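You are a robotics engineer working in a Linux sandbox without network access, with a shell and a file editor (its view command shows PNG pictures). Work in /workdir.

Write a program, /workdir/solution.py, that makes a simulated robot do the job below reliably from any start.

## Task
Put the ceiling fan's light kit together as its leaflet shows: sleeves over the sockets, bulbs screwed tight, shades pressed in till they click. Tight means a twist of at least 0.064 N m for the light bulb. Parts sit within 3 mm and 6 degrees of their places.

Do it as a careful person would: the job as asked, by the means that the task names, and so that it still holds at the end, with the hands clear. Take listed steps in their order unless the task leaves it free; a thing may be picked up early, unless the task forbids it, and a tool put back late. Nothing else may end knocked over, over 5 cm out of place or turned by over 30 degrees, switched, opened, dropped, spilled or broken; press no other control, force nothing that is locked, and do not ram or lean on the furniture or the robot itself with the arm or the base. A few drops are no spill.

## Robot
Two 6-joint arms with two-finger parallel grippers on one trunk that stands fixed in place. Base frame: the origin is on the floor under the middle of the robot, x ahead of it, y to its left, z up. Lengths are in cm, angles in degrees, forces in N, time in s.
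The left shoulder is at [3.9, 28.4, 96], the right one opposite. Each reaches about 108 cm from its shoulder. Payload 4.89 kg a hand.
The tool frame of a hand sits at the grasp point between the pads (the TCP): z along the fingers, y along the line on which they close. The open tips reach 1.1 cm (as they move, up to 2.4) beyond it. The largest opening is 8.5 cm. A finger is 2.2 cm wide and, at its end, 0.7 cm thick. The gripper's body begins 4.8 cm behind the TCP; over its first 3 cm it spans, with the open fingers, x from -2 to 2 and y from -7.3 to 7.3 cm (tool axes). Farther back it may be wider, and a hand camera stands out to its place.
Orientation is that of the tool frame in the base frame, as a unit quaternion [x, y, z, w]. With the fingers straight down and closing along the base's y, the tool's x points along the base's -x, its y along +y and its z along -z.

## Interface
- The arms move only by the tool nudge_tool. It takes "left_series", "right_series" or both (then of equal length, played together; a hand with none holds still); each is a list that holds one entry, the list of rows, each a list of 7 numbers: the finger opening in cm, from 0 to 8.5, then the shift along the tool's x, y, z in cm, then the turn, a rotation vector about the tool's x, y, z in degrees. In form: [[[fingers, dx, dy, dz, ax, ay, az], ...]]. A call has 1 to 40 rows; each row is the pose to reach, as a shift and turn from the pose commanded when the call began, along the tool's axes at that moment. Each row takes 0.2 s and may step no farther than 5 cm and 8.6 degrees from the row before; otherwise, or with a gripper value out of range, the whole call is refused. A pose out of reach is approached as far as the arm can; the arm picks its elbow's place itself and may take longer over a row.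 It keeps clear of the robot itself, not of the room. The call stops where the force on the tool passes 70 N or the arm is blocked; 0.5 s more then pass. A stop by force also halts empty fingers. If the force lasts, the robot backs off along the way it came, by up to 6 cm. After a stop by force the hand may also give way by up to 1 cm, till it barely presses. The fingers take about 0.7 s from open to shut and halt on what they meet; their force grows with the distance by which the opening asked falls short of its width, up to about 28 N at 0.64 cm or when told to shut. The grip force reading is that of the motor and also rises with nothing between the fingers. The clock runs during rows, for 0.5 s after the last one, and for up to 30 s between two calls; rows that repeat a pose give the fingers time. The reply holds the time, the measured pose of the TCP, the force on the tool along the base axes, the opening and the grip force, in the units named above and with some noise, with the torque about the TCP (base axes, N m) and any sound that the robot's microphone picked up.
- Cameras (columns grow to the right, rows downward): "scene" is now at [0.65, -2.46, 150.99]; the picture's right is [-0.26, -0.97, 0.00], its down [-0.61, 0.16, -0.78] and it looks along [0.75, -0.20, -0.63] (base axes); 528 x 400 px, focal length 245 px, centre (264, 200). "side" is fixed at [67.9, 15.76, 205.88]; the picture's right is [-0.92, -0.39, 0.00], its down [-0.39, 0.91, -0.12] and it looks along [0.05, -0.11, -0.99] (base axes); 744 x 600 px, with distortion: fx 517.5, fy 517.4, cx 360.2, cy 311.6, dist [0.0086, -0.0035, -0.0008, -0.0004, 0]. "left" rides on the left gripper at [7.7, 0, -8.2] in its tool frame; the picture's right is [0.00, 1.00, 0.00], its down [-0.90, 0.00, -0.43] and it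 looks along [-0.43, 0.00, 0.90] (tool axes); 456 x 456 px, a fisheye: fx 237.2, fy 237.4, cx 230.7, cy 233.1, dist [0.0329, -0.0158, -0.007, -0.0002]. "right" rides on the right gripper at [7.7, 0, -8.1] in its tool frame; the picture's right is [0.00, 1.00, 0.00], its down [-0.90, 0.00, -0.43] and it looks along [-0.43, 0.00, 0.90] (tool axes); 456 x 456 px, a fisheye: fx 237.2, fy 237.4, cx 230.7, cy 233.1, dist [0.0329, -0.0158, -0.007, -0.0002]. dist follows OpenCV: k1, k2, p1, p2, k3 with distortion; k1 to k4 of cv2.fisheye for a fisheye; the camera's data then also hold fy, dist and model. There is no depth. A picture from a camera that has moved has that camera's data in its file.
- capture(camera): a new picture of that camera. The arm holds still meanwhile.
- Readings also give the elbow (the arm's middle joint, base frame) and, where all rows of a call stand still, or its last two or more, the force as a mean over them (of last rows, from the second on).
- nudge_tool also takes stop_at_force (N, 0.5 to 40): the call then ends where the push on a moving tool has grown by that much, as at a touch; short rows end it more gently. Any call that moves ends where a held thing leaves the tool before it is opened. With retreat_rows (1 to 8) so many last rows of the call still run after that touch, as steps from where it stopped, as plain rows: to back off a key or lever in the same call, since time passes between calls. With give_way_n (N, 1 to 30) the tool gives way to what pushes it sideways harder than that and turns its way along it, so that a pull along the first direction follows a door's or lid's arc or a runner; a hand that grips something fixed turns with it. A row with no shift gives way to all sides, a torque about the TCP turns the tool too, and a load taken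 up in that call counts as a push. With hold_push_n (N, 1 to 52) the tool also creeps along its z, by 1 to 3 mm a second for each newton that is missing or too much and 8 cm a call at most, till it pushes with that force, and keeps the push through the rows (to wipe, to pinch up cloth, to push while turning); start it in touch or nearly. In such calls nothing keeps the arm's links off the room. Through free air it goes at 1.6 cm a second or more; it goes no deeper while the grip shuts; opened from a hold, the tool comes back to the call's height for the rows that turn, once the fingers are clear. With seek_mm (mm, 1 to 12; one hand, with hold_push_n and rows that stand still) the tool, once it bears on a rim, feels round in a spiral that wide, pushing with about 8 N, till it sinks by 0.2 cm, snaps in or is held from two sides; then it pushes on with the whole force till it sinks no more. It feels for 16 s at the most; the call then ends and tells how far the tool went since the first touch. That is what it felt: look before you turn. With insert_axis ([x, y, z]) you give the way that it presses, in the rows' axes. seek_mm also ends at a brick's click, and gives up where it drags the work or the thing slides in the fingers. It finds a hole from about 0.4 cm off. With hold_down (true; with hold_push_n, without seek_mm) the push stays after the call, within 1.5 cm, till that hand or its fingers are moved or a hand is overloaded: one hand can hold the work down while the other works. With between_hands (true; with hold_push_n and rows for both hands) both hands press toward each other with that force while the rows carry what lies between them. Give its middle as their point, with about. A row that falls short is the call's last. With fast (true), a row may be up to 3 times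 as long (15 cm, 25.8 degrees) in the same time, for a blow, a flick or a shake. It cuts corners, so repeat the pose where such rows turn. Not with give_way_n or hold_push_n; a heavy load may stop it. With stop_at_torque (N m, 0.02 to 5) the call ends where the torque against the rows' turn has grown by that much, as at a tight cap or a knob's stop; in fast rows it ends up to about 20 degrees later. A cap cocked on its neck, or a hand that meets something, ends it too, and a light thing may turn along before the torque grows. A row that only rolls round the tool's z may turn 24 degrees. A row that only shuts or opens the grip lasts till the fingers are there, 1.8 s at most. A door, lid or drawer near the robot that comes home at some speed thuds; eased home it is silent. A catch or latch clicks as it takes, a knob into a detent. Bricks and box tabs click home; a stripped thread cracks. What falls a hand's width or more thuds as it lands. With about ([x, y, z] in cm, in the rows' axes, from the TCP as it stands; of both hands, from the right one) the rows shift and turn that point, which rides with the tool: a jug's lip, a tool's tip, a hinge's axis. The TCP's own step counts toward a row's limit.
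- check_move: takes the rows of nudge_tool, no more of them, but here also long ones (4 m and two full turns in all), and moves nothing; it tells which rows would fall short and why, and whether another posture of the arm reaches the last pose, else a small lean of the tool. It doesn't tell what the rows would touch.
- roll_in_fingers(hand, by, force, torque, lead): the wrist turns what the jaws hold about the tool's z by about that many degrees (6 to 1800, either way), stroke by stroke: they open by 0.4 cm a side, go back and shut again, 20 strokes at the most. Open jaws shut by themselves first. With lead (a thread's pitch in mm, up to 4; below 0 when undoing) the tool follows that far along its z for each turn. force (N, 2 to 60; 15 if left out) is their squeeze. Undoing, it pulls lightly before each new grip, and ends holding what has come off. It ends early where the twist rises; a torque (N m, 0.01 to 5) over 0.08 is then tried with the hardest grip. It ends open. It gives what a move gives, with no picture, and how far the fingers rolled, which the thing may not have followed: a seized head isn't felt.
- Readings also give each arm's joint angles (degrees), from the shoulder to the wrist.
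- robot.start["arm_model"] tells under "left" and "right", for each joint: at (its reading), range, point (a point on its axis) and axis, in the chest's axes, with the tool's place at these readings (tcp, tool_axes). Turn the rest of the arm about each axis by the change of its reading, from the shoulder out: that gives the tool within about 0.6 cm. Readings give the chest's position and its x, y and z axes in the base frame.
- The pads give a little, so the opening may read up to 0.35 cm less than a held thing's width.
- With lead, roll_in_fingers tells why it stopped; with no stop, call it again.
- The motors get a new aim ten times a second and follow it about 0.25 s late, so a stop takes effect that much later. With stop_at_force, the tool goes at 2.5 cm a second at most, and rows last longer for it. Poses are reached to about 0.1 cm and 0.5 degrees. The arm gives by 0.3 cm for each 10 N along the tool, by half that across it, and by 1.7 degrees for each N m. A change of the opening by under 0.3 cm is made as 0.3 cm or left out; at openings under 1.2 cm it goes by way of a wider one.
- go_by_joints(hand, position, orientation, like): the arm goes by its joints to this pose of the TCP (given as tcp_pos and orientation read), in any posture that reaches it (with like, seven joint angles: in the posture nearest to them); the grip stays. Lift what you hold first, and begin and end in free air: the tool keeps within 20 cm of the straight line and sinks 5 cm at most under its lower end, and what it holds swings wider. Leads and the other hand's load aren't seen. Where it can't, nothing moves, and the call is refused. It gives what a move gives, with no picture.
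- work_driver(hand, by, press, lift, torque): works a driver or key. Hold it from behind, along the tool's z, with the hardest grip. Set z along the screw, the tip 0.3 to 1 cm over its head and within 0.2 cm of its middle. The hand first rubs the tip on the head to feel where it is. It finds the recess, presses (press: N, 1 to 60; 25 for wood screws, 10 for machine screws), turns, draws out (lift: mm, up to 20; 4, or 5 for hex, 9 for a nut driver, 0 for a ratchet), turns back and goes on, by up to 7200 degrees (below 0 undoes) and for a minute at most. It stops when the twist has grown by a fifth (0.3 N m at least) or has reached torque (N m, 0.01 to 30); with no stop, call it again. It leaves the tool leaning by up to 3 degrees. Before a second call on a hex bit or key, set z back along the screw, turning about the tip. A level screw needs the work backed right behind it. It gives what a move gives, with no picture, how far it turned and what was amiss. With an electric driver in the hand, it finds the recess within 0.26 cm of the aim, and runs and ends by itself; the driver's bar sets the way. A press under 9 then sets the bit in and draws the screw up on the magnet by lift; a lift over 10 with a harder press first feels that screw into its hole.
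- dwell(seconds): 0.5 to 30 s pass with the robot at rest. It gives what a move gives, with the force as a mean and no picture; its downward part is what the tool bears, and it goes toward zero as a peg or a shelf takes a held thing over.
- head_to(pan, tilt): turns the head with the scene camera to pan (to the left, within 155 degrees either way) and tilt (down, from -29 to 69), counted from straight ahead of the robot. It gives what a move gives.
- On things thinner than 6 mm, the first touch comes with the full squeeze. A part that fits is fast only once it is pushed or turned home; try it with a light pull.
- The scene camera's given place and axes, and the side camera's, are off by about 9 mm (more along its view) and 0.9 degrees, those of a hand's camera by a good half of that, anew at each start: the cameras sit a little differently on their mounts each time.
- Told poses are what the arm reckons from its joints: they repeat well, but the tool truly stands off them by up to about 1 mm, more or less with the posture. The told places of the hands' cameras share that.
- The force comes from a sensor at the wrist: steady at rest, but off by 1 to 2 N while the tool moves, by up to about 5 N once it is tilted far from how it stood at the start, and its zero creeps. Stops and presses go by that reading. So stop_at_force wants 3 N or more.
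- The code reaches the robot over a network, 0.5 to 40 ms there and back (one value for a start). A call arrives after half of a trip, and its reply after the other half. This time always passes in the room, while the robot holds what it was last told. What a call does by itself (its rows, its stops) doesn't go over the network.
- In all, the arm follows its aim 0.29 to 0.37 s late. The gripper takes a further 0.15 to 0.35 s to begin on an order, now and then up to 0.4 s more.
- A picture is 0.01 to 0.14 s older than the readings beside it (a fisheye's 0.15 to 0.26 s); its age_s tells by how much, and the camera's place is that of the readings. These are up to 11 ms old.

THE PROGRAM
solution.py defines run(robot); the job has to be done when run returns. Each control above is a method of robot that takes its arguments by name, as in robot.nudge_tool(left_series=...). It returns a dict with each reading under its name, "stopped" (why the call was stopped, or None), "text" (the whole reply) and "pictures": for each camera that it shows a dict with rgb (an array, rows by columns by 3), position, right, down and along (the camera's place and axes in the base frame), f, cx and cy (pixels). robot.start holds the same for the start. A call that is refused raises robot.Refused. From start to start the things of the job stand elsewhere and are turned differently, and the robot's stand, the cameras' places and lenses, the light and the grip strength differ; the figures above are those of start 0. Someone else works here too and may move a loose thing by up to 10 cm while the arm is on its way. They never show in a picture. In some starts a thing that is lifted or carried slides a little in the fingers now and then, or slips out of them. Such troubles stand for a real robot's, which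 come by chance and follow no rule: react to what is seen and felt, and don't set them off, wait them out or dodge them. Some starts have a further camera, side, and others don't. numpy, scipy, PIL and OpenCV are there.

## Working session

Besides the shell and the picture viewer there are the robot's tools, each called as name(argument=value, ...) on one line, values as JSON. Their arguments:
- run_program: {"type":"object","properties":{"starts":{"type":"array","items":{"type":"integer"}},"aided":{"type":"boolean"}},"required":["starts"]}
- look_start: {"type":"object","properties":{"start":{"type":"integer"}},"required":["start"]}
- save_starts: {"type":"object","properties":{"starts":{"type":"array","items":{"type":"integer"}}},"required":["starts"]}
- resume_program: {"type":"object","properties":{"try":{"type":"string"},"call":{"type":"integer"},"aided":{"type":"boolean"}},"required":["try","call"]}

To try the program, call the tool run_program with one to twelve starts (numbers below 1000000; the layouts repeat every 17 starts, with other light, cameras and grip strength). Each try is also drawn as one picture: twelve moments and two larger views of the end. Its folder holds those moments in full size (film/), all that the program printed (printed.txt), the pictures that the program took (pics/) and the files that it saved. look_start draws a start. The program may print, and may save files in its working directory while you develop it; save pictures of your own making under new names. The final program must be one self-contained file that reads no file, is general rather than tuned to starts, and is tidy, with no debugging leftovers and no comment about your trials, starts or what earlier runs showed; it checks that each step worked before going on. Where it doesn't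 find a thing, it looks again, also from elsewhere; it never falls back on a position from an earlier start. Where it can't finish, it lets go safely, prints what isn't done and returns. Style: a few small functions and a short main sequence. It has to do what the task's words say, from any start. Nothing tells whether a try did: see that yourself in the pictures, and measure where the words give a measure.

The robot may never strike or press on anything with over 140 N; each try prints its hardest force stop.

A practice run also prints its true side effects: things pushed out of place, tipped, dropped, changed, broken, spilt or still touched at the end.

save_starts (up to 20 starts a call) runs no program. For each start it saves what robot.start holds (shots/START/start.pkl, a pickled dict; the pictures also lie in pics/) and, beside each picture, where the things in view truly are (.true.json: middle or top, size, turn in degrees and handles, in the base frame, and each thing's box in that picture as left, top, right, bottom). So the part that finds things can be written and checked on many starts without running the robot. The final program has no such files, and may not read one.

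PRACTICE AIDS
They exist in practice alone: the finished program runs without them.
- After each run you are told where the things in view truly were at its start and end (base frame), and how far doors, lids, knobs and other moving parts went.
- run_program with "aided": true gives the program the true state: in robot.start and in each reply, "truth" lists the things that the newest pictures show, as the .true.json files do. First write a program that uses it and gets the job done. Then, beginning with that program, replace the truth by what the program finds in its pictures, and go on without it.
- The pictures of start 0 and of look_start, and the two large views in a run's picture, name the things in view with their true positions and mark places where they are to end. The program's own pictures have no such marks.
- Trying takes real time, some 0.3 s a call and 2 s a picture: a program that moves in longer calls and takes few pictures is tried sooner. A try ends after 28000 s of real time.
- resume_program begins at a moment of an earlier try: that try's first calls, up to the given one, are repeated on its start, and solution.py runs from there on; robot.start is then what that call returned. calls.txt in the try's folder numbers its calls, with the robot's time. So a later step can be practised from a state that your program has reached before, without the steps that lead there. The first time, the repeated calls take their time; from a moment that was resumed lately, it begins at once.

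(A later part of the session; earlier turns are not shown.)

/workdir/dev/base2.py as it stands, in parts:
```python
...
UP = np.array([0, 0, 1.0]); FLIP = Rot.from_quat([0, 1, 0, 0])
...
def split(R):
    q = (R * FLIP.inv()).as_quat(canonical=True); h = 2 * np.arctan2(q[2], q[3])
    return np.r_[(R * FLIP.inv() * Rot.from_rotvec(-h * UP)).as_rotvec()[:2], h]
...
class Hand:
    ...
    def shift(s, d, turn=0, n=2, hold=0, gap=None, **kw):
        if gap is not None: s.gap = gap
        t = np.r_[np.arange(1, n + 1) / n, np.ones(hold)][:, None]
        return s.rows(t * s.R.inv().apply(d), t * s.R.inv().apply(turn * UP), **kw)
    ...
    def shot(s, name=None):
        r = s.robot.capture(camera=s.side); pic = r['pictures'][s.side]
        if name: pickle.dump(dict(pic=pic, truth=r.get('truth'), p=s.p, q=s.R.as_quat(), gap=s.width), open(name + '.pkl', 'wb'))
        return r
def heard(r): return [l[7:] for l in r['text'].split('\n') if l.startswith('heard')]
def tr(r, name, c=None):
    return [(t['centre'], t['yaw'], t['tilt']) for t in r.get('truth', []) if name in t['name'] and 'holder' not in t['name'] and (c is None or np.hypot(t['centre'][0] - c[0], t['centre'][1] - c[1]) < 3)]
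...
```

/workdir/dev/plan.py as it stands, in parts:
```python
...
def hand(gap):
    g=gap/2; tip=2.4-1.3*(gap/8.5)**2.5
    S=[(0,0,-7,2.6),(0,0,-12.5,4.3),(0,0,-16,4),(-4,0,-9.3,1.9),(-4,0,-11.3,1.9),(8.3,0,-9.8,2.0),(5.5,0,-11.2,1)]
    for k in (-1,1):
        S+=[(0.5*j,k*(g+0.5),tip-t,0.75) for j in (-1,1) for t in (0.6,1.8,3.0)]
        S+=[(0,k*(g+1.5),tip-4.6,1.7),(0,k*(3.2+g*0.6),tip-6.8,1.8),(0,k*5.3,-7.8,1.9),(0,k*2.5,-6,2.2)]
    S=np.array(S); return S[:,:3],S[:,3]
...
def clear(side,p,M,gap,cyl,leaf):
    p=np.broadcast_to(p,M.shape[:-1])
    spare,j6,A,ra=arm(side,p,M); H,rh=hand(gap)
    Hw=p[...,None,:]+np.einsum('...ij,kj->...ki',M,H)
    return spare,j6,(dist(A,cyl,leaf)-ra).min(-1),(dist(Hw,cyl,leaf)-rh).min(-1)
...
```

View /workdir/pics/m.png

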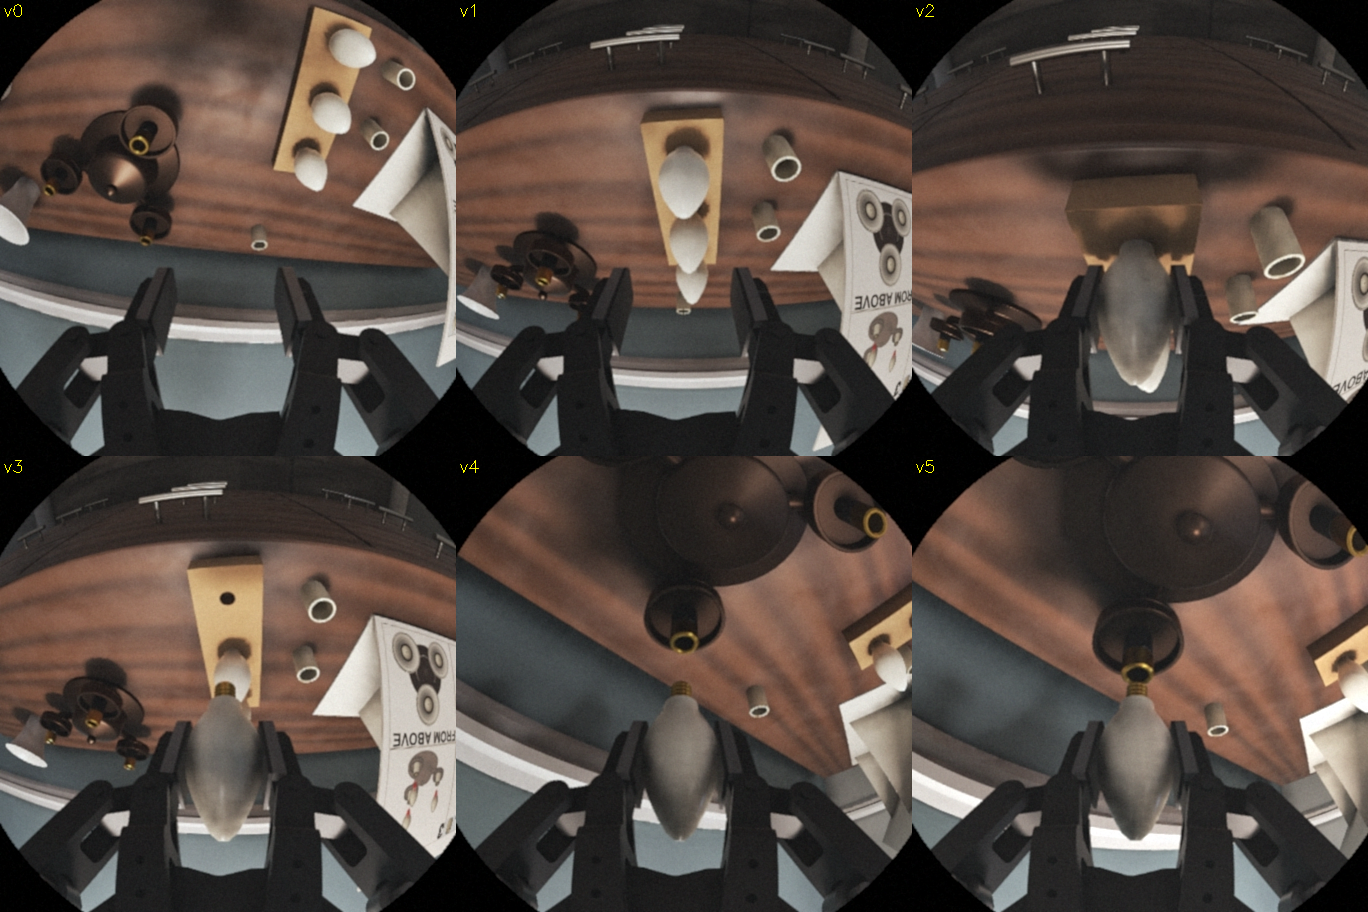

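```bash
cd /workdir; tail -7 runs/019_start9/calls.txt; cat > dev/t14.py <<'EOF'
def run(robot):
    R = Hand(robot, 'right'); R.gap = 2.6; s = [95.8, -14.4]
    def show(r): print(round(np.degrees(split(R.R)[2]), 1), 'tz', round(R.T @ R.R.apply([0, 0, 1]), 3), R.T, R.F, tr(r, 'bulb', s), tr(r, 'fitter'), heard(r))
    R.shot(); show(R.shift(0 * UP, turn=-24, n=4, hold=2, about=[0, 0, 0.8]))
    for k in range(14):
        R.shift(0 * UP, turn=-3, n=1, hold=2, about=[0, 0, 0.8]); show(R.shot() | {'text': R.r['text']})
    for k in range(10):
        R.shift(0 * UP, turn=2, n=1, hold=2, about=[0, 0, 0.8]); show(R.shot() | {'text': R.r['text']})
EOF
cat dev/base2.py dev/t14.py > solution.py
```

```text
65 124.9 s nudge_tool
66 127.7 s nudge_tool
67 129.0 s nudge_tool
68 131.3 s nudge_tool
69 132.8 s nudge_tool
70 134.2 s nudge_tool
71 134.2 s capture
```

resume_program(try="runs/019_start9", call=67, aided=true)

```text
start 9: the program ran to its end; ended at 162 s after 51 calls; force stops 0; side effects: fan bulb0 is still touched; picture: runs/020_start9/film.png
truly, at the start (base frame, cm): fan light fitter middle [90.3, -17.2, 89.6], turned -63.0 degrees; socket sleeve middle [70.0, 10.7, 87.5], turned -26.0 degrees; socket sleeve middle [78.0, 11.2, 87.5], turned 20.0 degrees; socket sleeve middle [99.3, 2.2, 87.5], turned 1.0 degrees; light bulb middle [69.8, 2.6, 90.5], turned 3.0 degrees; bell shade middle [75.2, -38.0, 90.2], turned 9.0 degrees; light bulb middle [76.3, 3.0, 90.5], turned 3.0 degrees; bell shade middle [95.0, -38.9, 90.2], turned -4.0 degrees; light bulb middle [82.8, 3.4, 90.5], turned 3.0 degrees; bell shade middle [75.3, -53.5, 90.2], turned 9.0 degrees; light kit leaflet middle [83.8, 37.9, 99.1], turned -97.0 degrees
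truly, at the end (base frame, cm): fan light fitter middle [90.1, -16.7, 89.6], turned -68.0 degrees; socket sleeve middle [70.0, 10.7, 87.5], turned -26.0 degrees; socket sleeve middle [78.0, 11.2, 87.5], turned 20.0 degrees; socket sleeve middle [99.3, 2.2, 87.5], turned 1.0 degrees; light bulb middle [95.9, -14.3, 96.0], turned 62.0 degrees; bell shade middle [75.2, -38.0, 90.2], turned 9.0 degrees; light bulb middle [76.3, 3.0, 90.5], turned 3.0 degrees; bell shade middle [95.0, -38.9, 90.2], turned -4.0 degrees; light bulb middle [82.8, 3.4, 90.5], turned 3.0 degrees; bell shade middle [75.3, -53.5, 90.2], turned 9.0 degrees; bulb holder middle [76.3, 3.0, 86.9], turned -87.0 degrees; hall chest first centre drawer middle [79.9, -3.0, 72.1], slid to 0.0 (shut 0.0, open 30.0); hall chest first right drawer middle [79.9, -45.0, 72.1], slid to 0.0 (shut 0.0, open 30.0)
truly, parts that move: hall chest first centre drawer slides from 0 (shut) to 300 (open) mm: 0 at the start, 0 to 0 on the way, 0 at the end; hall chest second centre drawer slides from 0 (shut) to 300 (open) mm: 0 at the start, 0 to 0 on the way, 0 at the end; hall chest first left drawer slides from 0 (shut) to 300 (open) mm: 0 at the start, 0 to 0 on the way, 0 at the end; hall chest first right drawer slides from 0 (shut) to 300 (open) mm: 0 at the start, 0 to 0 on the way, 0 at the end
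, -14.4, 96.0], 68.0, 0)] [([90.2, -17.1, 89.6], -64.0, 0)] []
6.7 tz -0.071 [-0.08 -0.07  0.04] [-0.5  0.6  0.3] [([95.8, -14.4, 96.0], 65.0, 0)] [([90.2, -17.1, 89.6], -64.0, 0)] []
3.6 tz -0.089 [-0.17  0.    0.02] [-0.4  1.3  0.4] [([95.8, -14.4, 96.0], 62.0, 0)] [([90.2, -17.1, 89.6], -64.0, 0)] []
0.7 tz -0.092 [-0.05 -0.1   0.08] [-0.6  0.   0.3] [([95.8, -14.4, 96.0], 59.0, 0)] [([90.2, -17.1, 89.6], -64.0, 0)] []
-2.2 tz -0.122 [-0.08 -0.06  0.1 ] [-0.6 -0.1  0.2] [([95.8, -14.4, 96.0], 57.0, 0)] [([90.2, -17.1, 89.6], -64.0, 0)] []
-5.3 tz -0.118 [-0.1  -0.09  0.09] [-0.7  0.3 -0.1] [([95.8, -14.4, 96.0], 53.0, 0)] [([90.2, -17.1, 89.6], -64.0, 0)] []
-8.6 tz -0.132 [-0.1  -0.1   0.11] [-1.2  0.5  0.3] [([95.8, -14.4, 96.0], 50.0, 0)] [([90.2, -17.1, 89.6], -64.0, 0)] []
-11.3 tz -0.127 [-0.13 -0.16  0.1 ] [-1.2  1.1  0.4] [([95.8, -14.4, 96.0], 47.0, 0)] [([90.2, -17.1, 89.6], -64.0, 0)] []
-13.8 tz -0.402 [-0.09 -0.06  0.41] [-0.2 -2.   0.6] [([95.9, -14.5, 96.0], 46.0, 0)] [([90.2, -17.1, 89.6], -65.0, 0)] []
-16.6 tz -0.482 [-0.06 -0.04  0.51] [-0.2 -4.8  0.8] [([95.9, -14.5, 96.0], 44.0, 0)] [([90.2, -16.9, 89.6], -67.0, 0)] []
-19.9 tz -0.393 [ 0.01 -0.02  0.44] [ 1.  -3.7  1.2] [([95.9, -14.4, 96.0], 43.0, 0)] [([90.2, -16.7, 89.6], -68.0, 0)] []
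-18.8 tz 0.102 [-0.06 -0.16 -0.11] [-1.1  0.1  1.2] [([95.9, -14.3, 96.0], 44.0, 0)] [([90.1, -16.7, 89.6], -68.0, 0)] []
-16.8 tz 0.076 [-0.11 -0.13 -0.11] [-1.   1.2  0.5] [([95.9, -14.3, 96.0], 46.0, 0)] [([90.1, -16.7, 89.6], -68.0, 0)] []
-14.8 tz 0.069 [-0.07 -0.19 -0.08] [-1.   0.8 -0.2] [([95.9, -14.3, 96.0], 48.0, 0)] [([90.1, -16.7, 89.6], -68.0, 0)] []
-13.0 tz 0.062 [-0.05 -0.08 -0.08] [-0.7  0.8  0.3] [([95.9, -14.3, 96.0], 50.0, 0)] [([90.1, -16.7, 89.6], -68.0, 0)] []
-10.8 tz 0.054 [-0.09 -0.08 -0.09] [-0.2  0.8  1. ] [([95.9, -14.3, 96.0], 52.0, 0)] [([90.1, -16.7, 89.6], -68.0, 0)] []
-8.9 tz 0.055 [-0.1  -0.15 -0.09] [-1.1  1.   0.1] [([95.9, -14.3, 96.0], 54.0, 0)] [([90.1, -16.7, 89.6], -68.0, 0)] []
-6.9 tz 0.036 [-0.1  -0.18 -0.07] [-1.1  0.6  0.3] [([95.9, -14.3, 96.0], 56.0, 0)] [([90.1, -16.7, 89.6], -68.0, 0)] []
-4.8 tz 0.034 [-0.03 -0.17 -0.04] [-1.2  0.6  0.1] [([95.9, -14.3, 96.0], 58.0, 0)] [([90.1, -16.7, 89.6], -68.0, 0)] []
-2.9 tz -0.007 [-0.1  -0.15 -0.03] [-1.4  0.8  0.3] [([95.9, -14.3, 96.0], 60.0, 0)] [([90.1, -16.7, 89.6], -68.0, 0)] []
-0.9 tz 0.005 [-0.15 -0.1  -0.07] [-0.7  1.6  0.7] [([95.9, -14.3, 96.0], 62.0, 0)] [([90.1, -16.7, 89.6], -68.0, 0)] []
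```

```bash
mkdir -p /workdir/src; cd /workdir; cat > src/a_motion.py <<'EOF'
"""Assemble the ceiling fan's light kit: three sleeves, three bulbs, three shades.

Lengths are in cm and angles in degrees. Heights of parts count from the dresser's top.
"""
import cv2
import numpy as np
from scipy.ndimage import map_coordinates, maximum_filter
from scipy.optimize import least_squares, minimize
from scipy.spatial.transform import Rotation as Rot

UP = np.array([0.0, 0.0, 1.0])
FINGERS_DOWN = Rot.from_quat([0, 1, 0, 0])


class Setback(Exception):
    """A step did not work; the scene has to be looked at again."""


# ---------------------------------------------------------------- moving a hand

def unit(v):
    return v / np.linalg.norm(v, axis=-1, keepdims=True)


def tool(azimuth, tilt, roll=0):
    """Fingers down, swung by tilt towards azimuth. Without roll they close along a level line."""
    return Rot.from_euler('ZYZ', np.stack(np.broadcast_arrays(azimuth, 180 - tilt, roll), -1), degrees=True)


def swing_twist(R):
    turn = R * FINGERS_DOWN.inv()
    twist = 2 * np.arctan2(*turn.as_quat(canonical=True)[2:])
    return (turn * Rot.from_rotvec(-twist * UP)).as_rotvec() + twist * UP


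def from_swing_twist(s):
    return Rot.from_rotvec(s * (1 - UP)) * Rot.from_rotvec(s * UP) * FINGERS_DOWN


class Hand:
    def __init__(self, robot, side):
        self.robot, self.side, self.sounds = robot, side, []
        self.base = np.array(robot.start['arm_model'][side]['point'][0]) + robot.start['chest position']
        self.read(robot.start)
        self.gap = min(self.width, 8.5)

    def read(self, reply):
        self.pos = np.array(reply[self.side + '_tcp_pos'])
        self.R = Rot.from_quat(reply[self.side + '_orientation'])
        self.force = np.array(reply[self.side + '_ft_force'])
        self.twist = self.R.inv().apply(reply[self.side + '_wrist_torque'])[2]
        self.width = reply[self.side + '_finger_gap']
        self.sounds += [line for line in reply.get('text', '').splitlines() if line.startswith('heard')]
        return reply.get('stopped')

    def play(self, shifts, turns, **options):
        rows = np.c_[np.full(len(shifts), self.gap), shifts, turns].round(3).tolist()
        return self.read(self.robot.nudge_tool(**{self.side + '_series': [rows]}, **options))

    def go(self, pos, R=None, step=3.5, **options):
        """Move through free air to a pose. Turns keep the camera away from the wrist's end stop."""
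        R = self.R if R is None else R
        start, change = swing_twist(self.R), swing_twist(R) - swing_twist(self.R)
        n = int(max(np.linalg.norm(pos - self.pos) / step, np.degrees(np.linalg.norm(change)) / 7)) + 1
        t = np.r_[np.arange(1, n + 1) / n, 1][:40, None]
        turns = (self.R.inv() * from_swing_twist(start + t * change)).as_rotvec(degrees=True)
        stopped = self.play(self.R.inv().apply(t * (pos - self.pos)), turns, **options)
        if n > 39 and not stopped:
            return self.go(pos, R, step, **options)
        if stopped or np.linalg.norm(pos - self.pos) > 0.5:
            raise Setback(f'the {self.side} hand did not get there: {stopped}')

    def shift(self, by=0 * UP, turn=0, rows=1, rest=1, **options):
        """Shift from the commanded pose and turn about the vertical. Returns why it stopped, if it did."""
        t = np.r_[np.arange(1, rows + 1) / rows, np.ones(rest)][:, None]
        return self.play(t * self.R.inv().apply(by), t * self.R.inv().apply(turn * UP), **options)

    def grip(self, gap):
        self.gap = gap
        self.shift()

EOF
cat > src/b_plan.py <<'EOF'

# ---------------------------------------------------------------- reach and clearance

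UPPER_ARM, FOREARM, SIDE_STEP, WRIST_LINK, HAND_LENGTH = 42.5, 39.2, 13.3, 10.0, 24.2


def arm_shape(hand, pos, axes):
    """Spare reach, wrist roll and centres of the balls (radius 4.1) that cover wrist and forearm."""
    side, along = np.sign(hand.base[1]), axes[..., 2]
    wrist = pos - HAND_LENGTH * along
    x, y, _ = np.moveaxis(wrist - hand.base, -1, 0)
    heading = np.arctan2(y, x) + side * np.arcsin(SIDE_STEP / np.hypot(x, y))
    ahead = np.stack([np.cos(heading), np.sin(heading), 0 * x], -1)
    left = np.cross(UP, ahead)
    link = unit(np.cross(along, left))
    knee = wrist - WRIST_LINK * link
    out, high = ((knee - hand.base) * ahead).sum(-1), knee[..., 2] - hand.base[2]
    span = np.hypot(out, high)
    bend = np.clip((UPPER_ARM ** 2 + span ** 2 - FOREARM ** 2) / (2 * UPPER_ARM * span), -1, 1)
    rise = (np.arctan2(high, out) + np.arccos(bend))[..., None]
    elbow = hand.base + UPPER_ARM * (np.cos(rise) * ahead + np.sin(rise) * UP)
    cuff = knee + 12.7 * side * left
    balls = [wrist + k * along for k in (-2, 1, 4)] + [wrist - k * link for k in (5, 10, 12)]
    balls += [knee + k * side * left for k in (5, 9, 12, 14.7)] + [cuff + k * (elbow - cuff) for k in (.1, .2, .35, .5)]
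    roll = np.degrees(np.arctan2((axes[..., 1] * link).sum(-1), -(axes[..., 0] * link).sum(-1)))
    return UPPER_ARM + FOREARM - span, roll, np.stack(balls, -2)


def hand_shape(gap):
    """Balls (x, y, z, radius in the tool frame) that cover gripper and camera."""
    half, tip = gap / 2, 2.4 - 1.3 * (gap / 8.5) ** 2.5
    finger = [(x, half + 0.5, tip - back, 0.75) for x in (-0.5, 0.5) for back in (0.6, 1.8, 3.0)]
    finger += [(0, half + 1.5, tip - 4.6, 1.7), (0, 3.2 + 0.6 * half, tip - 6.8, 1.8), (0, 5.3, -7.8, 1.9), (0, 2.5, -6, 2.2)]
    body = [(0, 0, -7, 2.6), (0, 0, -12.5, 4.3), (0, 0, -16, 4), (-4, 0, -9.3, 1.9), (-4, 0, -11.3, 1.9),
            (8.3, 0, -9.8, 2), (5.5, 0, -11.2, 1)]
    return np.vstack([body, finger, np.array(finger) * [1, -1, 1, 1]])


def within_reach(hand, pos, R):
    """The place, drawn back towards the shoulder as far as the arm needs."""
    back = unit((hand.base - pos) * (1 - UP))
    while arm_shape(hand, pos, R.as_matrix())[0] < 1.5 and np.linalg.norm((pos - hand.base)[:2]) > 30:
        pos = pos + 0.5 * back
    return pos


def room(hand, scene, point, R, offset, gap, own, rises=(0, 3)):
    """Least clearance or spare reach of each orientation in R, with the tool's point `offset` at `point`."""
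    axes, balls = R.as_matrix(), hand_shape(gap)
    least = np.full(len(axes), 1.3)
    for rise in rises:
        pos = point + rise * UP - R.apply(offset)
        spare, roll, arm = arm_shape(hand, pos, axes)
        gripper = pos[:, None] + np.einsum('nij,kj->nki', axes, balls[:, :3])
        least = np.min([least, spare, (160 - abs(roll)) / 10, scene.distance(arm, own).min(1) - 4.1,
                        (scene.distance(gripper, own) - balls[:, 3]).min(1) + 0.4], 0)
    return least

EOF
cat > src/d_job.py <<'EOF'

# ---------------------------------------------------------------- the job

ORDER = ('sleeve', 'bulb', 'shade')
RING, CUP_FLOOR = 7.55, 3.95
AZIMUTHS = np.arange(-80, 111, 5)


class Grip:
    """How a kind of part is held: its point at `height` over its foot lies at `offset` in the tool frame."""

    def __init__(self, foot, height, offset, roll, tilts, opening, squeeze, widths, carry):
        self.foot, self.height, self.offset, self.roll, self.tilts = foot, height, np.array(offset), roll, tilts
        self.opening, self.squeeze, self.widths, self.carry = opening, squeeze, widths, carry


GRIPS = {
    'sleeve': Grip(0.0, 2.8, [0, 0, 1.3], 0, range(0, 51, 5), 4.0, 1.7, (2.05, 2.6), 16),
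    'bulb': Grip(0.8, 4.1, [0, 0, 0.8], 0, range(0, 41, 5), 5.0, 2.6, (2.9, 3.7), 21),
    'shade': Grip(0.0, 8.5, [0, -4.03, 2.61], 90, [33], 3.0, 0.0, (0.25, 1.3), 25),
}


def roomiest(scores):
    """The middle of the widest run of azimuths that are nearly the best."""
    good = scores > scores.max() - 0.05
    depth = [min(np.abs(np.flatnonzero(~np.r_[False, good, False]) - 1 - k)) for k in range(len(good))]
    return AZIMUTHS[np.argmax(depth)]


def best_tilt(tilts, score):
    return max(tilts, key=lambda tilt: score(tilt) - 0.004 * tilt)


def rooms(hand, scene, kind, place, foot, tilt):
    grip = GRIPS[kind]
    R = tool(AZIMUTHS, tilt, grip.roll)
    return room(hand, scene, scene.at(place, foot + grip.height), R, grip.offset, grip.opening, place)


def hover(hand, scene, kind, pos, R):
    """Go to carrying height above pos."""
    high = scene.top + GRIPS[kind].carry
    if hand.pos[2] < high - 0.5:
        hand.go(within_reach(hand, np.r_[hand.pos[:2], high], hand.R))
    hand.go(within_reach(hand, np.r_[pos[:2], high], R), R)


def holds(hand, kind):
    low, high = GRIPS[kind].widths
    if not low < hand.width < high:
        raise Setback(f'the {kind} is not in the fingers')


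def pick(hand, scene, kind, place, tilt):
    grip = GRIPS[kind]
    R = tool(roomiest(rooms(hand, scene, kind, place, grip.foot, tilt)), tilt, grip.roll)
    hand.gap = grip.opening
    hover(hand, scene, kind, scene.at(place, 0) - R.apply(grip.offset), R)
    place = scene.refind(hand, kind, place)
    pos = scene.at(place, grip.foot + grip.height) - R.apply(grip.offset)
    hand.go(pos + (-4 * R.apply(UP) if kind == 'shade' else 3 * UP), R, step=2)
    hand.go(pos, R, step=0.5, stop_at_force=5)
    hand.grip(grip.squeeze)
    note(hand, 'gripped', kind)
    holds(hand, kind)
    scene.remove(kind, place)
    hand.go(pos + 3 * UP, R, step=1)
    note(hand, 'lifted', kind)
    holds(hand, kind)


def bring(hand, scene, kind, socket, R, height):
    """Carry the held part over a socket, its foot at that height."""
    grip = GRIPS[kind]
    hover(hand, scene, kind, scene.at(scene.sockets[socket], 0) - R.apply(grip.offset), R)
    note(hand, 'carried', kind)
    holds(hand, kind)
    scene.refind_socket(hand, socket)
    pos = scene.at(scene.sockets[socket], height + grip.height) - R.apply(grip.offset)
    hand.go(pos, R, step=1.5)
    note(hand, 'over', kind)


def foot_height(hand, scene, kind):
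    return (hand.pos + hand.R.apply(GRIPS[kind].offset))[2] - GRIPS[kind].height - scene.top


def lower(hand, scene, kind, height):
    """Lower the held part till it bears; feel for the hole if that is above the height."""
    way = foot_height(hand, scene, kind) - height + 0.8
    hand.shift(-way * UP, rows=int(way / 0.2) + 1, stop_at_force=3)
    note(hand, 'down', kind)
    if foot_height(hand, scene, kind) > height + 0.3:
        print(hand.shift(hold_push_n=4, seek_mm=4, insert_axis=hand.R.inv().apply(-UP).tolist()))
        note(hand, 'sought', kind)
        hand.shift(-way * UP, rows=int(way / 0.2) + 1, stop_at_force=3)
        note(hand, 'down', kind)
    if foot_height(hand, scene, kind) > height + 0.3:
        raise Setback(f'the {kind} did not go in')


def put_sleeve(hand, scene, place, socket):
    target = scene.sockets[socket]
    tilt = best_tilt(GRIPS['sleeve'].tilts, lambda t: min(rooms(hand, scene, 'sleeve', place, 0, t).max(),
                                                          rooms(hand, scene, 'sleeve', target, CUP_FLOOR, t).max()))
    print('sleeve', place, 'tilt', tilt, rooms(hand, scene, 'sleeve', place, 0, tilt).max())
    if rooms(hand, scene, 'sleeve', place, 0, tilt).max() < 0.3:
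        return scene.remove('sleeve', place)
    pick(hand, scene, 'sleeve', place, tilt)
    R = tool(roomiest(rooms(hand, scene, 'sleeve', target, CUP_FLOOR, tilt)), tilt)
    bring(hand, scene, 'sleeve', socket, R, RING + 0.8)
    lower(hand, scene, 'sleeve', CUP_FLOOR)
    hand.grip(3.4)
    hand.shift(4 * UP, rows=3)


def stroke_range(scores):
    """The longest run of azimuths (120 degrees at most) with room enough."""
    runs = np.split(AZIMUTHS, np.flatnonzero(scores < 0.7))
    run = max(runs, key=len)[1:]
    if len(run) == 0:
        return 0, 0
    middle, half = (run[0] + run[-1]) / 2, min((run[-1] - run[0]) / 2, 60)
    return middle + half, 2 * half


def put_bulb(hand, scene, place, socket):
    grip, target = GRIPS['bulb'], scene.sockets[socket]
    strokes = {t: stroke_range(rooms(hand, scene, 'bulb', target, 6.3, t)) for t in grip.tilts}
    tilt = best_tilt(grip.tilts, lambda t: min(rooms(hand, scene, 'bulb', place, grip.foot, t).max(), strokes[t][1] / 80))
    start, sweep = strokes[tilt]
    print('bulb', place, 'tilt', tilt, start, sweep)
    pick(hand, scene, 'bulb', place, tilt)
    bring(hand, scene, 'bulb', socket, tool(start, tilt), RING + 0.8)
    lower(hand, scene, 'bulb', 6.95)
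    about = grip.offset.tolist()
    for _ in range(int(1500 / sweep)):
        slack, pos = hand.twist, hand.pos
        if hand.shift(-0.25 * sweep / 360 * UP, -sweep, int(sweep / 8) + 1, about=about, stop_at_torque=0.1):
            note(hand, 'torque stop', 'bulb')
            for _ in range(10):
                hand.shift(turn=-2.5, about=about)
                if slack - hand.twist > 0.16:
                    note(hand, f'tight {slack - hand.twist}', 'bulb')
                    hand.grip(grip.opening)
                    hand.shift(3 * UP, rows=2)
                    return
        centre = hand.pos + hand.R.apply(grip.offset)
        hand.grip(grip.opening)
        back = (tool(start, tilt) * hand.R.inv()).as_rotvec(degrees=True)[2]
        hand.shift(turn=back, rows=int(back / 8) + 1, about=about)
        hand.grip(grip.squeeze)
    raise Setback('the bulb did not get tight')


def put_shade(hand, scene, place, socket):
    target = scene.sockets[socket]
    pick(hand, scene, 'shade', place, 33)
    R = tool(roomiest(rooms(hand, scene, 'shade', target, CUP_FLOOR, 33)), 33, 90)
    bring(hand, scene, 'shade', socket, R, 6.0)
    lower(hand, scene, 'shade', CUP_FLOOR + 0.15)
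    hand.grip(2.5)
    hand.shift(-4 * hand.R.apply(UP), rows=3)
    note(hand, 'released', 'shade')
    press_shade(hand, scene, socket)


def press_shade(hand, scene, socket):
    rim, tip = scene.at(scene.sockets[socket], 12.85), [1.1, 0, 1.1]
    scores = {t: room(hand, scene, rim, tool(AZIMUTHS, t), tip, 8.5, rim) for t in (20, 25, 30, 35)}
    tilt = best_tilt(scores, lambda t: scores[t].max())
    R = tool(roomiest(scores[tilt]), tilt)
    hover(hand, scene, 'bulb', rim - R.apply(tip), R)
    hand.grip(8.5)
    scene.refind_socket(hand, socket)
    hand.go(scene.at(scene.sockets[socket], 13.6) - R.apply(tip), R, step=1.5)
    hand.shift(-1.5 * UP, rows=10, stop_at_force=4)
    hand.sounds.clear()
    while hand.force[2] < 45 and hand.pos[2] > rim[2] - 0.5 and not hand.sounds:
        hand.shift(-0.25 * UP)
    note(hand, f'pressed {hand.sounds}', 'shade')
    hand.shift(3 * UP, rows=6)


def run(robot):
    left, right = Hand(robot, 'left'), Hand(robot, 'right')
    left.go(np.array([40, 45, 120.0]))
    scene = Scene(right)
    for kind, put in zip(ORDER, (put_sleeve, put_bulb, put_shade)):
        for socket in range(3):
            try:
                put(right, scene, min(scene.loose[kind], key=lambda p: np.linalg.norm(p - right.base[:2])), socket)
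            except Setback as why:
                note(right, f'SETBACK {why}', kind)
                right.grip(GRIPS[kind].opening)
                right.shift(3 * UP, rows=3)
            scene.stage[socket] = ORDER.index(kind) + 1
    hover(right, scene, 'shade', np.array([60, -20, 0]), tool(0, 0))
EOF
cat > src/c_truth.py <<'EOF'

import pickle
COUNT = [0]
NAMES = dict(sleeve='socket sleeve', bulb='light bulb', shade='bell shade')
def snap(hand, tag):
    r = hand.robot.capture(camera=hand.side); COUNT[0] += 1
    pickle.dump(dict(pic=r['pictures'][hand.side], truth=r.get('truth'), p=hand.pos, q=hand.R.as_quat(), gap=hand.width), open(f'{COUNT[0]:03d}_{tag}.pkl', 'wb'))
    return r['truth']
_read = Hand.read
def _read2(self, reply):
    self.last = reply
    return _read(self, reply)
Hand.read = _read2
def note(hand, tag, kind):
    T = snap(hand, kind + '_' + tag) if tag in ('over', 'lifted') else hand.last.get('truth', [])
    c = hand.pos + hand.R.apply(GRIPS[kind].offset)
    near = [t for t in T if t['name'] == NAMES[kind] and np.hypot(*(t['centre'] - c)[:2]) < 4]
    az = np.arctan2(*hand.R.apply([0, 1, 0] if kind == 'shade' else [-1, 0, 0])[1::-1])
    off = [(Rot.from_rotvec(-az * UP).apply(t['centre'] - c).round(2).tolist(), t['tilt']) for t in near]
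    print(f"  {tag:9s} t {hand.last['time_s']:.0f} c {c.round(2)} F {hand.force} w {hand.width}", off, (hand.last['stopped'] or '')[:60])
SHAPES = {'sleeve': [(1.2, 3.5)], 'bulb': [(3.2, 2.2), (1.75, 6.5), (1.1, 8.0), (0.5, 8.7)], 'shade': [(5.1, 8.8)]}
SOCKET_SHAPES = [[(3, 5.1), (0.9, 7.6)], [(3, 5.1), (1.2, 7.6)], [(3, 5.1), (1.75, 12), (1.1, 13.5), (0.5, 14.2)], [(5.1, 12.9), (0.5, 14.2)]]
class Scene:
    def __init__(self, hand):
        self.top, self.stage, self.leaflet = 85.8, [0, 0, 0], None
        self.loose = {k: [] for k in NAMES}; self.sockets = None
        hand.gap = 8.5
        for p in ([78, -42, 117], [78, -20, 117], [70, 2, 117]):
            hand.go(np.array(p, float), tool(0, 0)); self.update(snap(hand, 'survey'))
        hub = self.at(np.mean(self.sockets, 0), RING)
        for az, tilt, roll in ((120, 0, 0), (60, 25, 0), (0, 35, 0), (0, 5, 0), (-50, 25, 0), (0, 33, 90), (-120, 0, 0)):
            R = tool(az, tilt, roll); hand.go(within_reach(hand, hub - R.apply([4.3, 0, 11.4]), R), R); self.update(snap(hand, 'calib'))
        print(self.loose, self.sockets, self.leaflet)
    def update(self, T):
        for t in T:
            c = np.array(t['centre'][:2])
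            if t['name'] == 'fan light fitter':
                u = np.radians(t['yaw'] + 90 + np.arange(3) * 120); U = np.c_[np.cos(u), np.sin(u)]
                S = c - 2.05 * U[0] + 8.2 * U
                if self.sockets is None: self.order = np.argsort(-np.linalg.norm(S - [6, -42], axis=1))
                self.sockets = S[self.order]
            if t['name'] == 'light kit leaflet':
                a = np.radians(t['yaw'] + 90); u = np.array([np.cos(a), np.sin(a)]); self.leaflet = np.r_[c - 9.65 * u + 21 * np.array([u[1], -u[0]]), a]
        for k in NAMES:
            for t in T:
                c = np.array(t['centre'][:2])
                if t['name'] == NAMES[k] and t['centre'][2] < 90.9:
                    self.loose[k] = [p for p in self.loose[k] if np.linalg.norm(p - c) > 2] + [c]
    def at(self, place, height): return np.r_[place[:2], self.top + height]
    def remove(self, kind, place): self.loose[kind] = [p for p in self.loose[kind] if np.linalg.norm(p - place) > 2]
    def refind(self, hand, kind, place):
        T = snap(hand, kind + '_hover')
        c = min((np.array(t['centre'][:2]) for t in T if t['name'] == NAMES[kind] and t['centre'][2] < 90.9), key=lambda c: np.linalg.norm(c - place))
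        if np.linalg.norm(c - place) > 0.3: print('MOVED', kind, place, c); self.remove(kind, place)
        self.update(T)
        return c
    def refind_socket(self, hand, socket):
        old = self.sockets[socket]; T = snap(hand, f'socket{self.stage[socket]}')
        self.update([t for t in T if 'fitter' in t['name']])
        for t in T:
            if t['name'] == 'light bulb' and t['centre'][2] < 97 and np.linalg.norm(t['centre'][:2] - self.sockets[socket]) < 0.5: self.sockets[socket] = t['centre'][:2]
        if np.linalg.norm(old - self.sockets[socket]) > 1.5: print('MOVED fitter', old, self.sockets[socket])
    def distance(self, points, own):
        posts = [(p, SHAPES[k]) for k in SHAPES for p in self.loose[k]]
        posts += [(p, SOCKET_SHAPES[s]) for p, s in zip(self.sockets, self.stage)] + [(self.sockets.mean(0), [(3.3, 5.7), (1, 7.6)])]
        high = points[..., 2] - self.top
        least = np.where(points[..., 0] > 60, high, 50)
        for place, steps in posts:
            if np.linalg.norm(place - own[:2]) > 1:
                away = np.linalg.norm(points[..., :2] - place, axis=-1)
                for radius, height in steps:
                    least = np.minimum(least, np.hypot(np.maximum(away - radius, 0), np.maximum(high - height, 0)))
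        if self.leaflet is not None:
            local = Rot.from_euler('ZY', [self.leaflet[2], np.pi / 6]).inv().apply((points - self.at(self.leaflet, 0)).reshape(-1, 3)).reshape(points.shape)
            least = np.minimum(least, np.linalg.norm(local - np.clip(local, [-0.2, 0, 0], [0.2, 42, 30.4]), axis=-1))
        return least
EOF
cat src/a_motion.py src/b_plan.py src/c_truth.py src/d_job.py > solution.py; python3 -c "
import solution as s, numpy as np, pickle
print(s.tool(0,33,90).apply([0,-4.03,2.61]), s.tool(0,33,90).apply([0,1,0]))
st=pickle.load(open('shots/0/start.pkl','rb')); print(list(st))"
```

```text
[-1.95833451e+00 -7.27057303e-16 -4.38382549e+00] [8.38670568e-01 1.80411242e-16 5.44639035e-01]
['stopped', 'text', 'time_s', 'left_tcp_pos', 'left_orientation', 'left_ft_force', 'left_wrist_torque', 'left_finger_gap', 'left_grip_force', 'left_joint angles', 'left_elbow', 'right_tcp_pos', 'right_orientation', 'right_ft_force', 'right_wrist_torque', 'right_finger_gap', 'right_grip_force', 'right_joint angles', 'right_elbow', 'chest position', 'chest axes', 'head pan, tilt', 'pictures', 'arm_model']
```

```bash
cd /workdir; sed -i 's/\[0, -4.03, 2.61\]/[0, 4.03, 2.61]/' src/d_job.py; cat src/a_motion.py src/b_plan.py src/c_truth.py src/d_job.py > solution.py
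```

```text
(no output)
```

run_program(starts=[9], aided=true)

```text
start 9: the program ran to its end; ended at 636 s after 330 calls; force stops 0; side effects: none; picture: runs/021_start9/film.png
truly, at the start (base frame, cm): fan light fitter middle [90.3, -17.2, 89.6], turned -63.0 degrees; socket sleeve middle [70.0, 10.7, 87.5], turned -26.0 degrees; socket sleeve middle [78.0, 11.2, 87.5], turned 20.0 degrees; socket sleeve middle [99.3, 2.2, 87.5], turned 1.0 degrees; light bulb middle [69.8, 2.6, 90.5], turned 3.0 degrees; bell shade middle [75.2, -38.0, 90.2], turned 9.0 degrees; light bulb middle [76.3, 3.0, 90.5], turned 3.0 degrees; bell shade middle [95.0, -38.9, 90.2], turned -4.0 degrees; light bulb middle [82.8, 3.4, 90.5], turned 3.0 degrees; bell shade middle [75.3, -53.5, 90.2], turned 9.0 degrees; light kit leaflet middle [83.8, 37.9, 99.1], turned -97.0 degrees
truly, at the end (base frame, cm): fan light fitter middle [90.1, -16.8, 89.6], turned -70.0 degrees; socket sleeve middle [95.9, -14.7, 91.5], turned 23.0 degrees; socket sleeve middle [86.8, -25.5, 91.5], turned -32.0 degrees; socket sleeve middle [82.0, -12.2, 91.5], turned -14.0 degrees; light bulb middle [95.9, -14.7, 96.0], turned 66.0 degrees; bell shade middle [86.7, -25.6, 94.2], turned 40.0 degrees; light bulb middle [86.7, -25.6, 96.0], turned 80.0 degrees; bell shade middle [95.0, -38.9, 90.2], turned -4.0 degrees; light bulb middle [81.9, -12.2, 96.0], turned 51.0 degrees; bell shade middle [81.9, -12.2, 94.2], turned 8.0 degrees; bulb holder middle [76.3, 3.0, 86.9], turned -87.0 degrees
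truly, parts that move: hall chest first right drawer slides from 0 (shut) to 300 (open) mm: 0 at the start, 0 to 0 on the way, 0 at the end; hall chest first centre drawer slides from 0 (shut) to 300 (open) mm: 0 at the start, 0 to 0 on the way, 0 at the end; hall chest first left drawer slides from 0 (shut) to 300 (open) mm: 0 at the start, 0 to 0 on the way, 0 at the end; hall chest second centre drawer slides from 0 (shut) to 300 (open) mm: 0 at the start, 0 to 0 on the way, 0 at the end; hall chest second right drawer slides from 0 (shut) to 300 (open) mm: 0 at the start, 0 to 0 on the way, 0 at the end
 [] 
  SETBACK the shade is not in the fingers t 528 c [ 75.22 -37.96  94.31] F [-1.3  1.   0. ] w 0.0 [] 
MOVED shade [ 75.2 -38. ] [ 80.9 -29.4]
  gripped   t 540 c [ 80.96 -29.38  94.32] F [-0.4  1.2  1.2] w 0.63 [([-0.26, -0.02, -4.12], 0)] 
  lifted    t 542 c [ 80.89 -29.37  97.28] F [-0.5  1.6 -0.9] w 0.63 [([-0.29, -0.03, -4.08], 0)] 
  carried   t 546 c [ 86.8  -25.63 110.77] F [-0.7  0.8 -1.3] w 0.63 [([-0.26, -0.04, -4.07], 0)] 
  over      t 548 c [ 86.81 -25.55 100.23] F [-0.7  0.9 -1.7] w 0.63 [([-0.26, -0.02, -4.13], 0)] 
  down      t 550 c [ 86.79 -25.51  99.4 ] F [-1.   0.6  0.5] w 0.63 [([-0.26, -0.07, -4.1], 0)] stopped in row 7 (right hand): the force on the tool changed
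stopped in row 2 (right hand): it sank and bears again, or is held from two sides; the commanded pose is now the measured one
  sought    t 555 c [ 86.93 -25.49  98.46] F [-0.8  1.   1.2] w 0.63 [([-0.25, 0.02, -4.06], 0)] stopped in row 2 (right hand): it sank and bears again, or i
  down      t 556 c [ 86.91 -25.49  98.46] F [-0.9  1.4  1.5] w 0.63 [([-0.24, 0.01, -4.06], 0)] stopped in row 3 (right hand): the force on the tool changed
  released  t 560 c [ 85.11 -26.54 101.79] F [-0.6  0.6 -0.1] w 2.48 [([1.85, 0.03, -7.49], 0)] 
  pressed ['heard: snap'] t 579 c [ 87.24 -21.24  96.73] F [-1.   1.8 22.3] w 8.79 [] 
  gripped   t 592 c [ 75.37 -53.54  94.37] F [-0.3  0.7  1.5] w 0.56 [([-0.18, 0.0, -4.17], 0)] 
  lifted    t 594 c [ 75.29 -53.53  97.24] F [-1.   1.2 -1.6] w 0.56 [([-0.21, -0.0, -4.14], 0)] 
  carried   t 598 c [ 81.75 -12.21 110.86] F [-0.7  1.1 -1.5] w 0.56 [([-0.27, -0.0, -4.16], 1)] 
  over      t 601 c [ 81.92 -12.24 100.29] F [-0.7  0.6 -1.3] w 0.56 [([-0.23, 0.02, -4.19], 0)] 
  down      t 603 c [ 81.9  -12.23  99.47] F [-1.1  1.5  0.7] w 0.56 [([-0.21, 0.0, -4.17], 0)] stopped in row 7 (right hand): the force on the tool changed
stopped in row 2 (right hand): it sank and bears again, or is held from two sides; the commanded pose is now the measured one
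  sought    t 607 c [ 81.98 -12.21  98.51] F [-0.4  1.9  1.3] w 0.56 [([-0.2, -0.03, -4.11], 1)] stopped in row 2 (right hand): it sank and bears again, or i
  down      t 608 c [ 81.97 -12.21  98.51] F [-0.6  1.6  1.3] w 0.56 [([-0.19, -0.03, -4.11], 1)] stopped in row 3 (right hand): the force on the tool changed
  released  t 611 c [ 79.84 -12.94 101.84] F [-0.8  0.3  0.3] w 2.48 [([2.19, -0.03, -7.54], 0)] 
  pressed ['heard: snap'] t 631 c [82.41 -7.88 96.71] F [ 0.7  2.2 23.8] w 8.79 []
```

```bash
cd /workdir; head -62 runs/021_start9/printed.txt | cut -c1-150
```

```text
{'sleeve': [array([70. , 10.7]), array([78. , 11.2]), array([99.3,  2.2])], 'bulb': [array([69.8,  2.6]), array([76.3,  3. ]), array([82.8,  3.4])], '
 [ 88.04428178 -26.31944271]
 [ 81.59633797 -13.66464044]] [71.66267343 18.23256998 -0.12217305]
sleeve [70.  10.7] tilt 15 1.3
  gripped   t 38 c [70.03 10.71 88.62] F [-0.6 -0.5  0.9] w 2.34 [([-0.01, -0.03, -1.02], 0)] 
  lifted    t 40 c [69.99 10.68 91.61] F [-1.2  0.3 -0.1] w 2.34 [([-0.0, 0.02, -1.11], 1)] 
  carried   t 44 c [ 94.84 -14.68 100.52] F [-0.8  0.1  0.4] w 2.34 [([-0.05, -0.01, -1.02], 0)] 
  over      t 46 c [ 95.81 -14.43  96.93] F [-0.4  0.   0.1] w 2.34 [([-0.03, -0.06, -1.03], 0)] 
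  down      t 48 c [ 95.76 -14.45  96.23] F [-0.7  0.4  0.7] w 2.34 [([-0.07, -0.03, -1.03], 0)] stopped in row 7 (right hand): the force on the tool 
stopped in row 2 (right hand): it sank and bears again, or is held from two sides; the commanded pose is now the measured one
  sought    t 56 c [ 95.86 -14.34  92.61] F [-0.8  0.2  0.8] w 2.34 [([-0.07, -0.04, -1.01], 0)] stopped in row 2 (right hand): it sank and bears agai
  down      t 57 c [ 95.85 -14.34  92.61] F [-0.6  0.   0.8] w 2.34 [([-0.06, -0.04, -1.01], 0)] stopped in row 3 (right hand): the force on the tool 
sleeve [78.  11.2] tilt 5 1.3
  gripped   t 70 c [78.   11.18 88.67] F [-1.3 -0.1  0.3] w 2.45 [([0.02, 0.01, -1.07], 0)] 
  lifted    t 72 c [77.98 11.25 91.54] F [-0.4  0.1 -0.1] w 2.45 [([-0.03, -0.04, -1.14], 0)] 
  carried   t 76 c [ 87.97 -26.41 100.57] F [-0.3  0.1  0.9] w 2.45 [([0.03, 0.0, -1.17], 0)] 
  over      t 78 c [ 87.99 -26.25  96.81] F [-0.4 -0.3  0.9] w 2.45 [([-0.0, -0.05, -1.11], 0)] 
  down      t 80 c [ 87.98 -26.24  96.26] F [-0.4 -0.7  1.7] w 2.45 [([0.01, -0.06, -1.06], 0)] stopped in row 6 (right hand): the force on the tool c
stopped in row 2 (right hand): it sank and bears again, or is held from two sides; the commanded pose is now the measured one
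  sought    t 89 c [ 88.12 -26.34  92.67] F [0.  0.4 0.9] w 2.45 [([0.06, -0.08, -1.07], 0)] stopped in row 2 (right hand): it sank and bears again, o
  down      t 90 c [ 88.11 -26.34  92.67] F [-0.4  0.6  1.5] w 2.45 [([0.07, -0.08, -1.07], 0)] stopped in row 3 (right hand): the force on the tool c
sleeve [99.3  2.2] tilt 35 1.3
  gripped   t 102 c [99.24  2.19 88.59] F [-1.   0.9 -0.5] w 2.27 [([0.06, -0.02, -0.99], 0)] 
  lifted    t 104 c [99.32  2.16 91.62] F [-0.8  1.4 -0.3] w 2.27 [([0.09, 0.0, -1.02], 1)] 
  carried   t 108 c [ 81.61 -13.64 100.64] F [-1.3  1.5 -0.6] w 2.27 [([0.1, 0.02, -1.04], 0)] 
  over      t 109 c [ 81.59 -13.63  97.03] F [-0.7  0.8 -0.3] w 2.27 [([0.11, 0.01, -1.03], 0)] 
  down      t 111 c [ 81.6  -13.65  96.23] F [-0.7  1.   0.3] w 2.27 [([0.11, 0.03, -1.03], 0)] stopped in row 7 (right hand): the force on the tool c
stopped in row 2 (right hand): it sank and bears again, or is held from two sides; the commanded pose is now the measured one
  sought    t 118 c [ 81.47 -13.71  92.61] F [-1.3  0.6  0.3] w 2.27 [([0.13, -0.02, -1.01], 0)] stopped in row 2 (right hand): it sank and bears agai
  down      t 120 c [ 81.46 -13.71  92.61] F [-1.1  0.6  0.5] w 2.27 [([0.14, -0.02, -1.01], 0)] stopped in row 3 (right hand): the force on the tool 
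bulb [69.8  2.6] tilt 25 70.0 105.0
  gripped   t 133 c [69.81  2.58 90.7 ] F [-1.1  0.5  0.5] w 3.39 [([-0.01, -0.08, -0.1], 0)] 
  lifted    t 134 c [69.8   2.55 93.68] F [-1.2  0.5 -0.5] w 3.39 [([-0.0, -0.05, -0.18], 1)] 
  carried   t 139 c [ 92.33 -15.53 106.16] F [ 0.5  0.9 -0.3] w 3.39 [([-0.04, -0.08, -0.16], 0)] 
  over      t 141 c [ 95.83 -14.47  98.28] F [-0.1  0.3 -1.1] w 3.39 [([-0.03, 0.02, -0.18], 0)] 
  down      t 143 c [ 95.82 -14.44  97.21] F [-0.6  0.7 -0.4] w 3.43 [([-0.06, -0.0, -0.11], 2)] stopped in row 8 (right hand): the force on the tool 
stopped in row 2 (right hand): it sank and bears again, or is held from two sides; the commanded pose is now the measured one
  sought    t 147 c [ 95.87 -14.41  96.89] F [ 0.7  0.8 -0.8] w 3.39 [([-0.07, -0.06, -0.19], 0)] stopped in row 2 (right hand): it sank and bears aga
  down      t 148 c [ 95.87 -14.41  96.89] F [ 0.3  0.3 -0.1] w 3.39 [([-0.07, -0.06, -0.19], 0)] stopped in row 3 (right hand): the force on the tool
  torque stop t 204 c [ 95.81 -14.42  96.47] F [0.  0.4 0.8] w 3.43 [([0.09, 0.01, -0.17], 0)] stopped in row 9 (right hand): the torque grew by the a
  torque stop t 267 c [ 95.81 -14.41  96.17] F [-1.9 -1.7 -0.3] w 3.39 [([-0.01, 0.01, -0.17], 0)] stopped in row 8 (right hand): the torque grew by t
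  tight 0.3529118123813938 t 270 c [ 95.79 -14.53  96.19] F [ 0.  -2.3  0.2] w 3.39 [([0.01, 0.02, -0.19], 0)] 
bulb [76.3  3. ] tilt 0 77.5 120
  gripped   t 282 c [76.33  2.99 90.71] F [ 0.1 -0.5  0.4] w 3.43 [([-0.03, 0.01, -0.21], 0)] 
  lifted    t 284 c [76.25  2.99 93.69] F [-0.5 -0.6 -0.4] w 3.43 [([-0.05, 0.01, -0.19], 1)] 
  carried   t 289 c [ 86.88 -25.49 106.09] F [-0.7 -0.2  0.3] w 3.43 [([-0.1, -0.05, -0.19], 1)] 
  over      t 291 c [ 86.89 -25.5   98.3 ] F [-0.2  0.   0.5] w 3.43 [([-0.1, -0.03, -0.2], 0)] 
  down      t 293 c [ 86.89 -25.47  96.92] F [0.8 0.  1.2] w 3.39 [([-0.12, -0.03, -0.22], 0)] stopped in row 9 (right hand): the force on the tool ch
  torque stop t 387 c [ 86.9  -25.62  96.22] F [-1.  -0.1  0.5] w 3.43 [([-0.01, 0.02, -0.22], 0)] stopped in row 16 (right hand): the torque grew by 
  tight 0.49862253698575326 t 391 c [ 86.86 -25.56  96.2 ] F [-3.1  0.6  0.8] w 3.43 [([-0.09, 0.0, -0.2], 0)] 
bulb [82.8  3.4] tilt 5 77.5 120
  gripped   t 405 c [82.78  3.36 90.69] F [0.1 0.3 0.7] w 3.33 [([-0.01, -0.06, -0.19], 0)] 
  lifted    t 406 c [82.81  3.46 93.72] F [-0.4  0.5  0.3] w 3.33 [([-0.04, -0.05, -0.12], 0)] 
  carried   t 410 c [ 81.93 -12.25 105.99] F [-0.2  0.5 -0.3] w 3.33 [([-0.05, 0.02, -0.09], 1)] 
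  over      t 412 c [ 81.85 -12.17  98.24] F [-0.8 -0.1  0.5] w 3.33 [([-0.01, -0.06, -0.14], 1)] 
  down      t 414 c [ 81.9  -12.18  96.91] F [-0.4 -0.4  1.1] w 3.33 [([-0.02, 0.0, -0.21], 0)] stopped in row 9 (right hand): the force on the tool c
  torque stop t 510 c [ 81.86 -12.21  96.25] F [-0.2 -0.9  1.8] w 3.43 [([0.03, 0.04, -0.25], 0)] stopped in row 16 (right hand): the torque grew by t
  tight 0.3266143240898683 t 515 c [ 81.87 -12.22  96.25] F [-0.5  0.7  0.9] w 3.43 [([0.01, 0.03, -0.25], 0)] 
  gripped   t 528 c [ 75.22 -37.96  94.31] F [-1.3  1.   0. ] w 0.0 [] 
  SETBACK the shade is not in the fingers t 528 c [ 75.22 -37.96  94.31] F [-1.3  1.   0. ] w 0.0 [] 
MOVED shade [ 75.2 -38. ] [ 80.9 -29.4]
  gripped   t 540 c [ 80.96 -29.38  94.32] F [-0.4  1.2  1.2] w 0.63 [([-0.26, -0.02, -4.12], 0)] 
```

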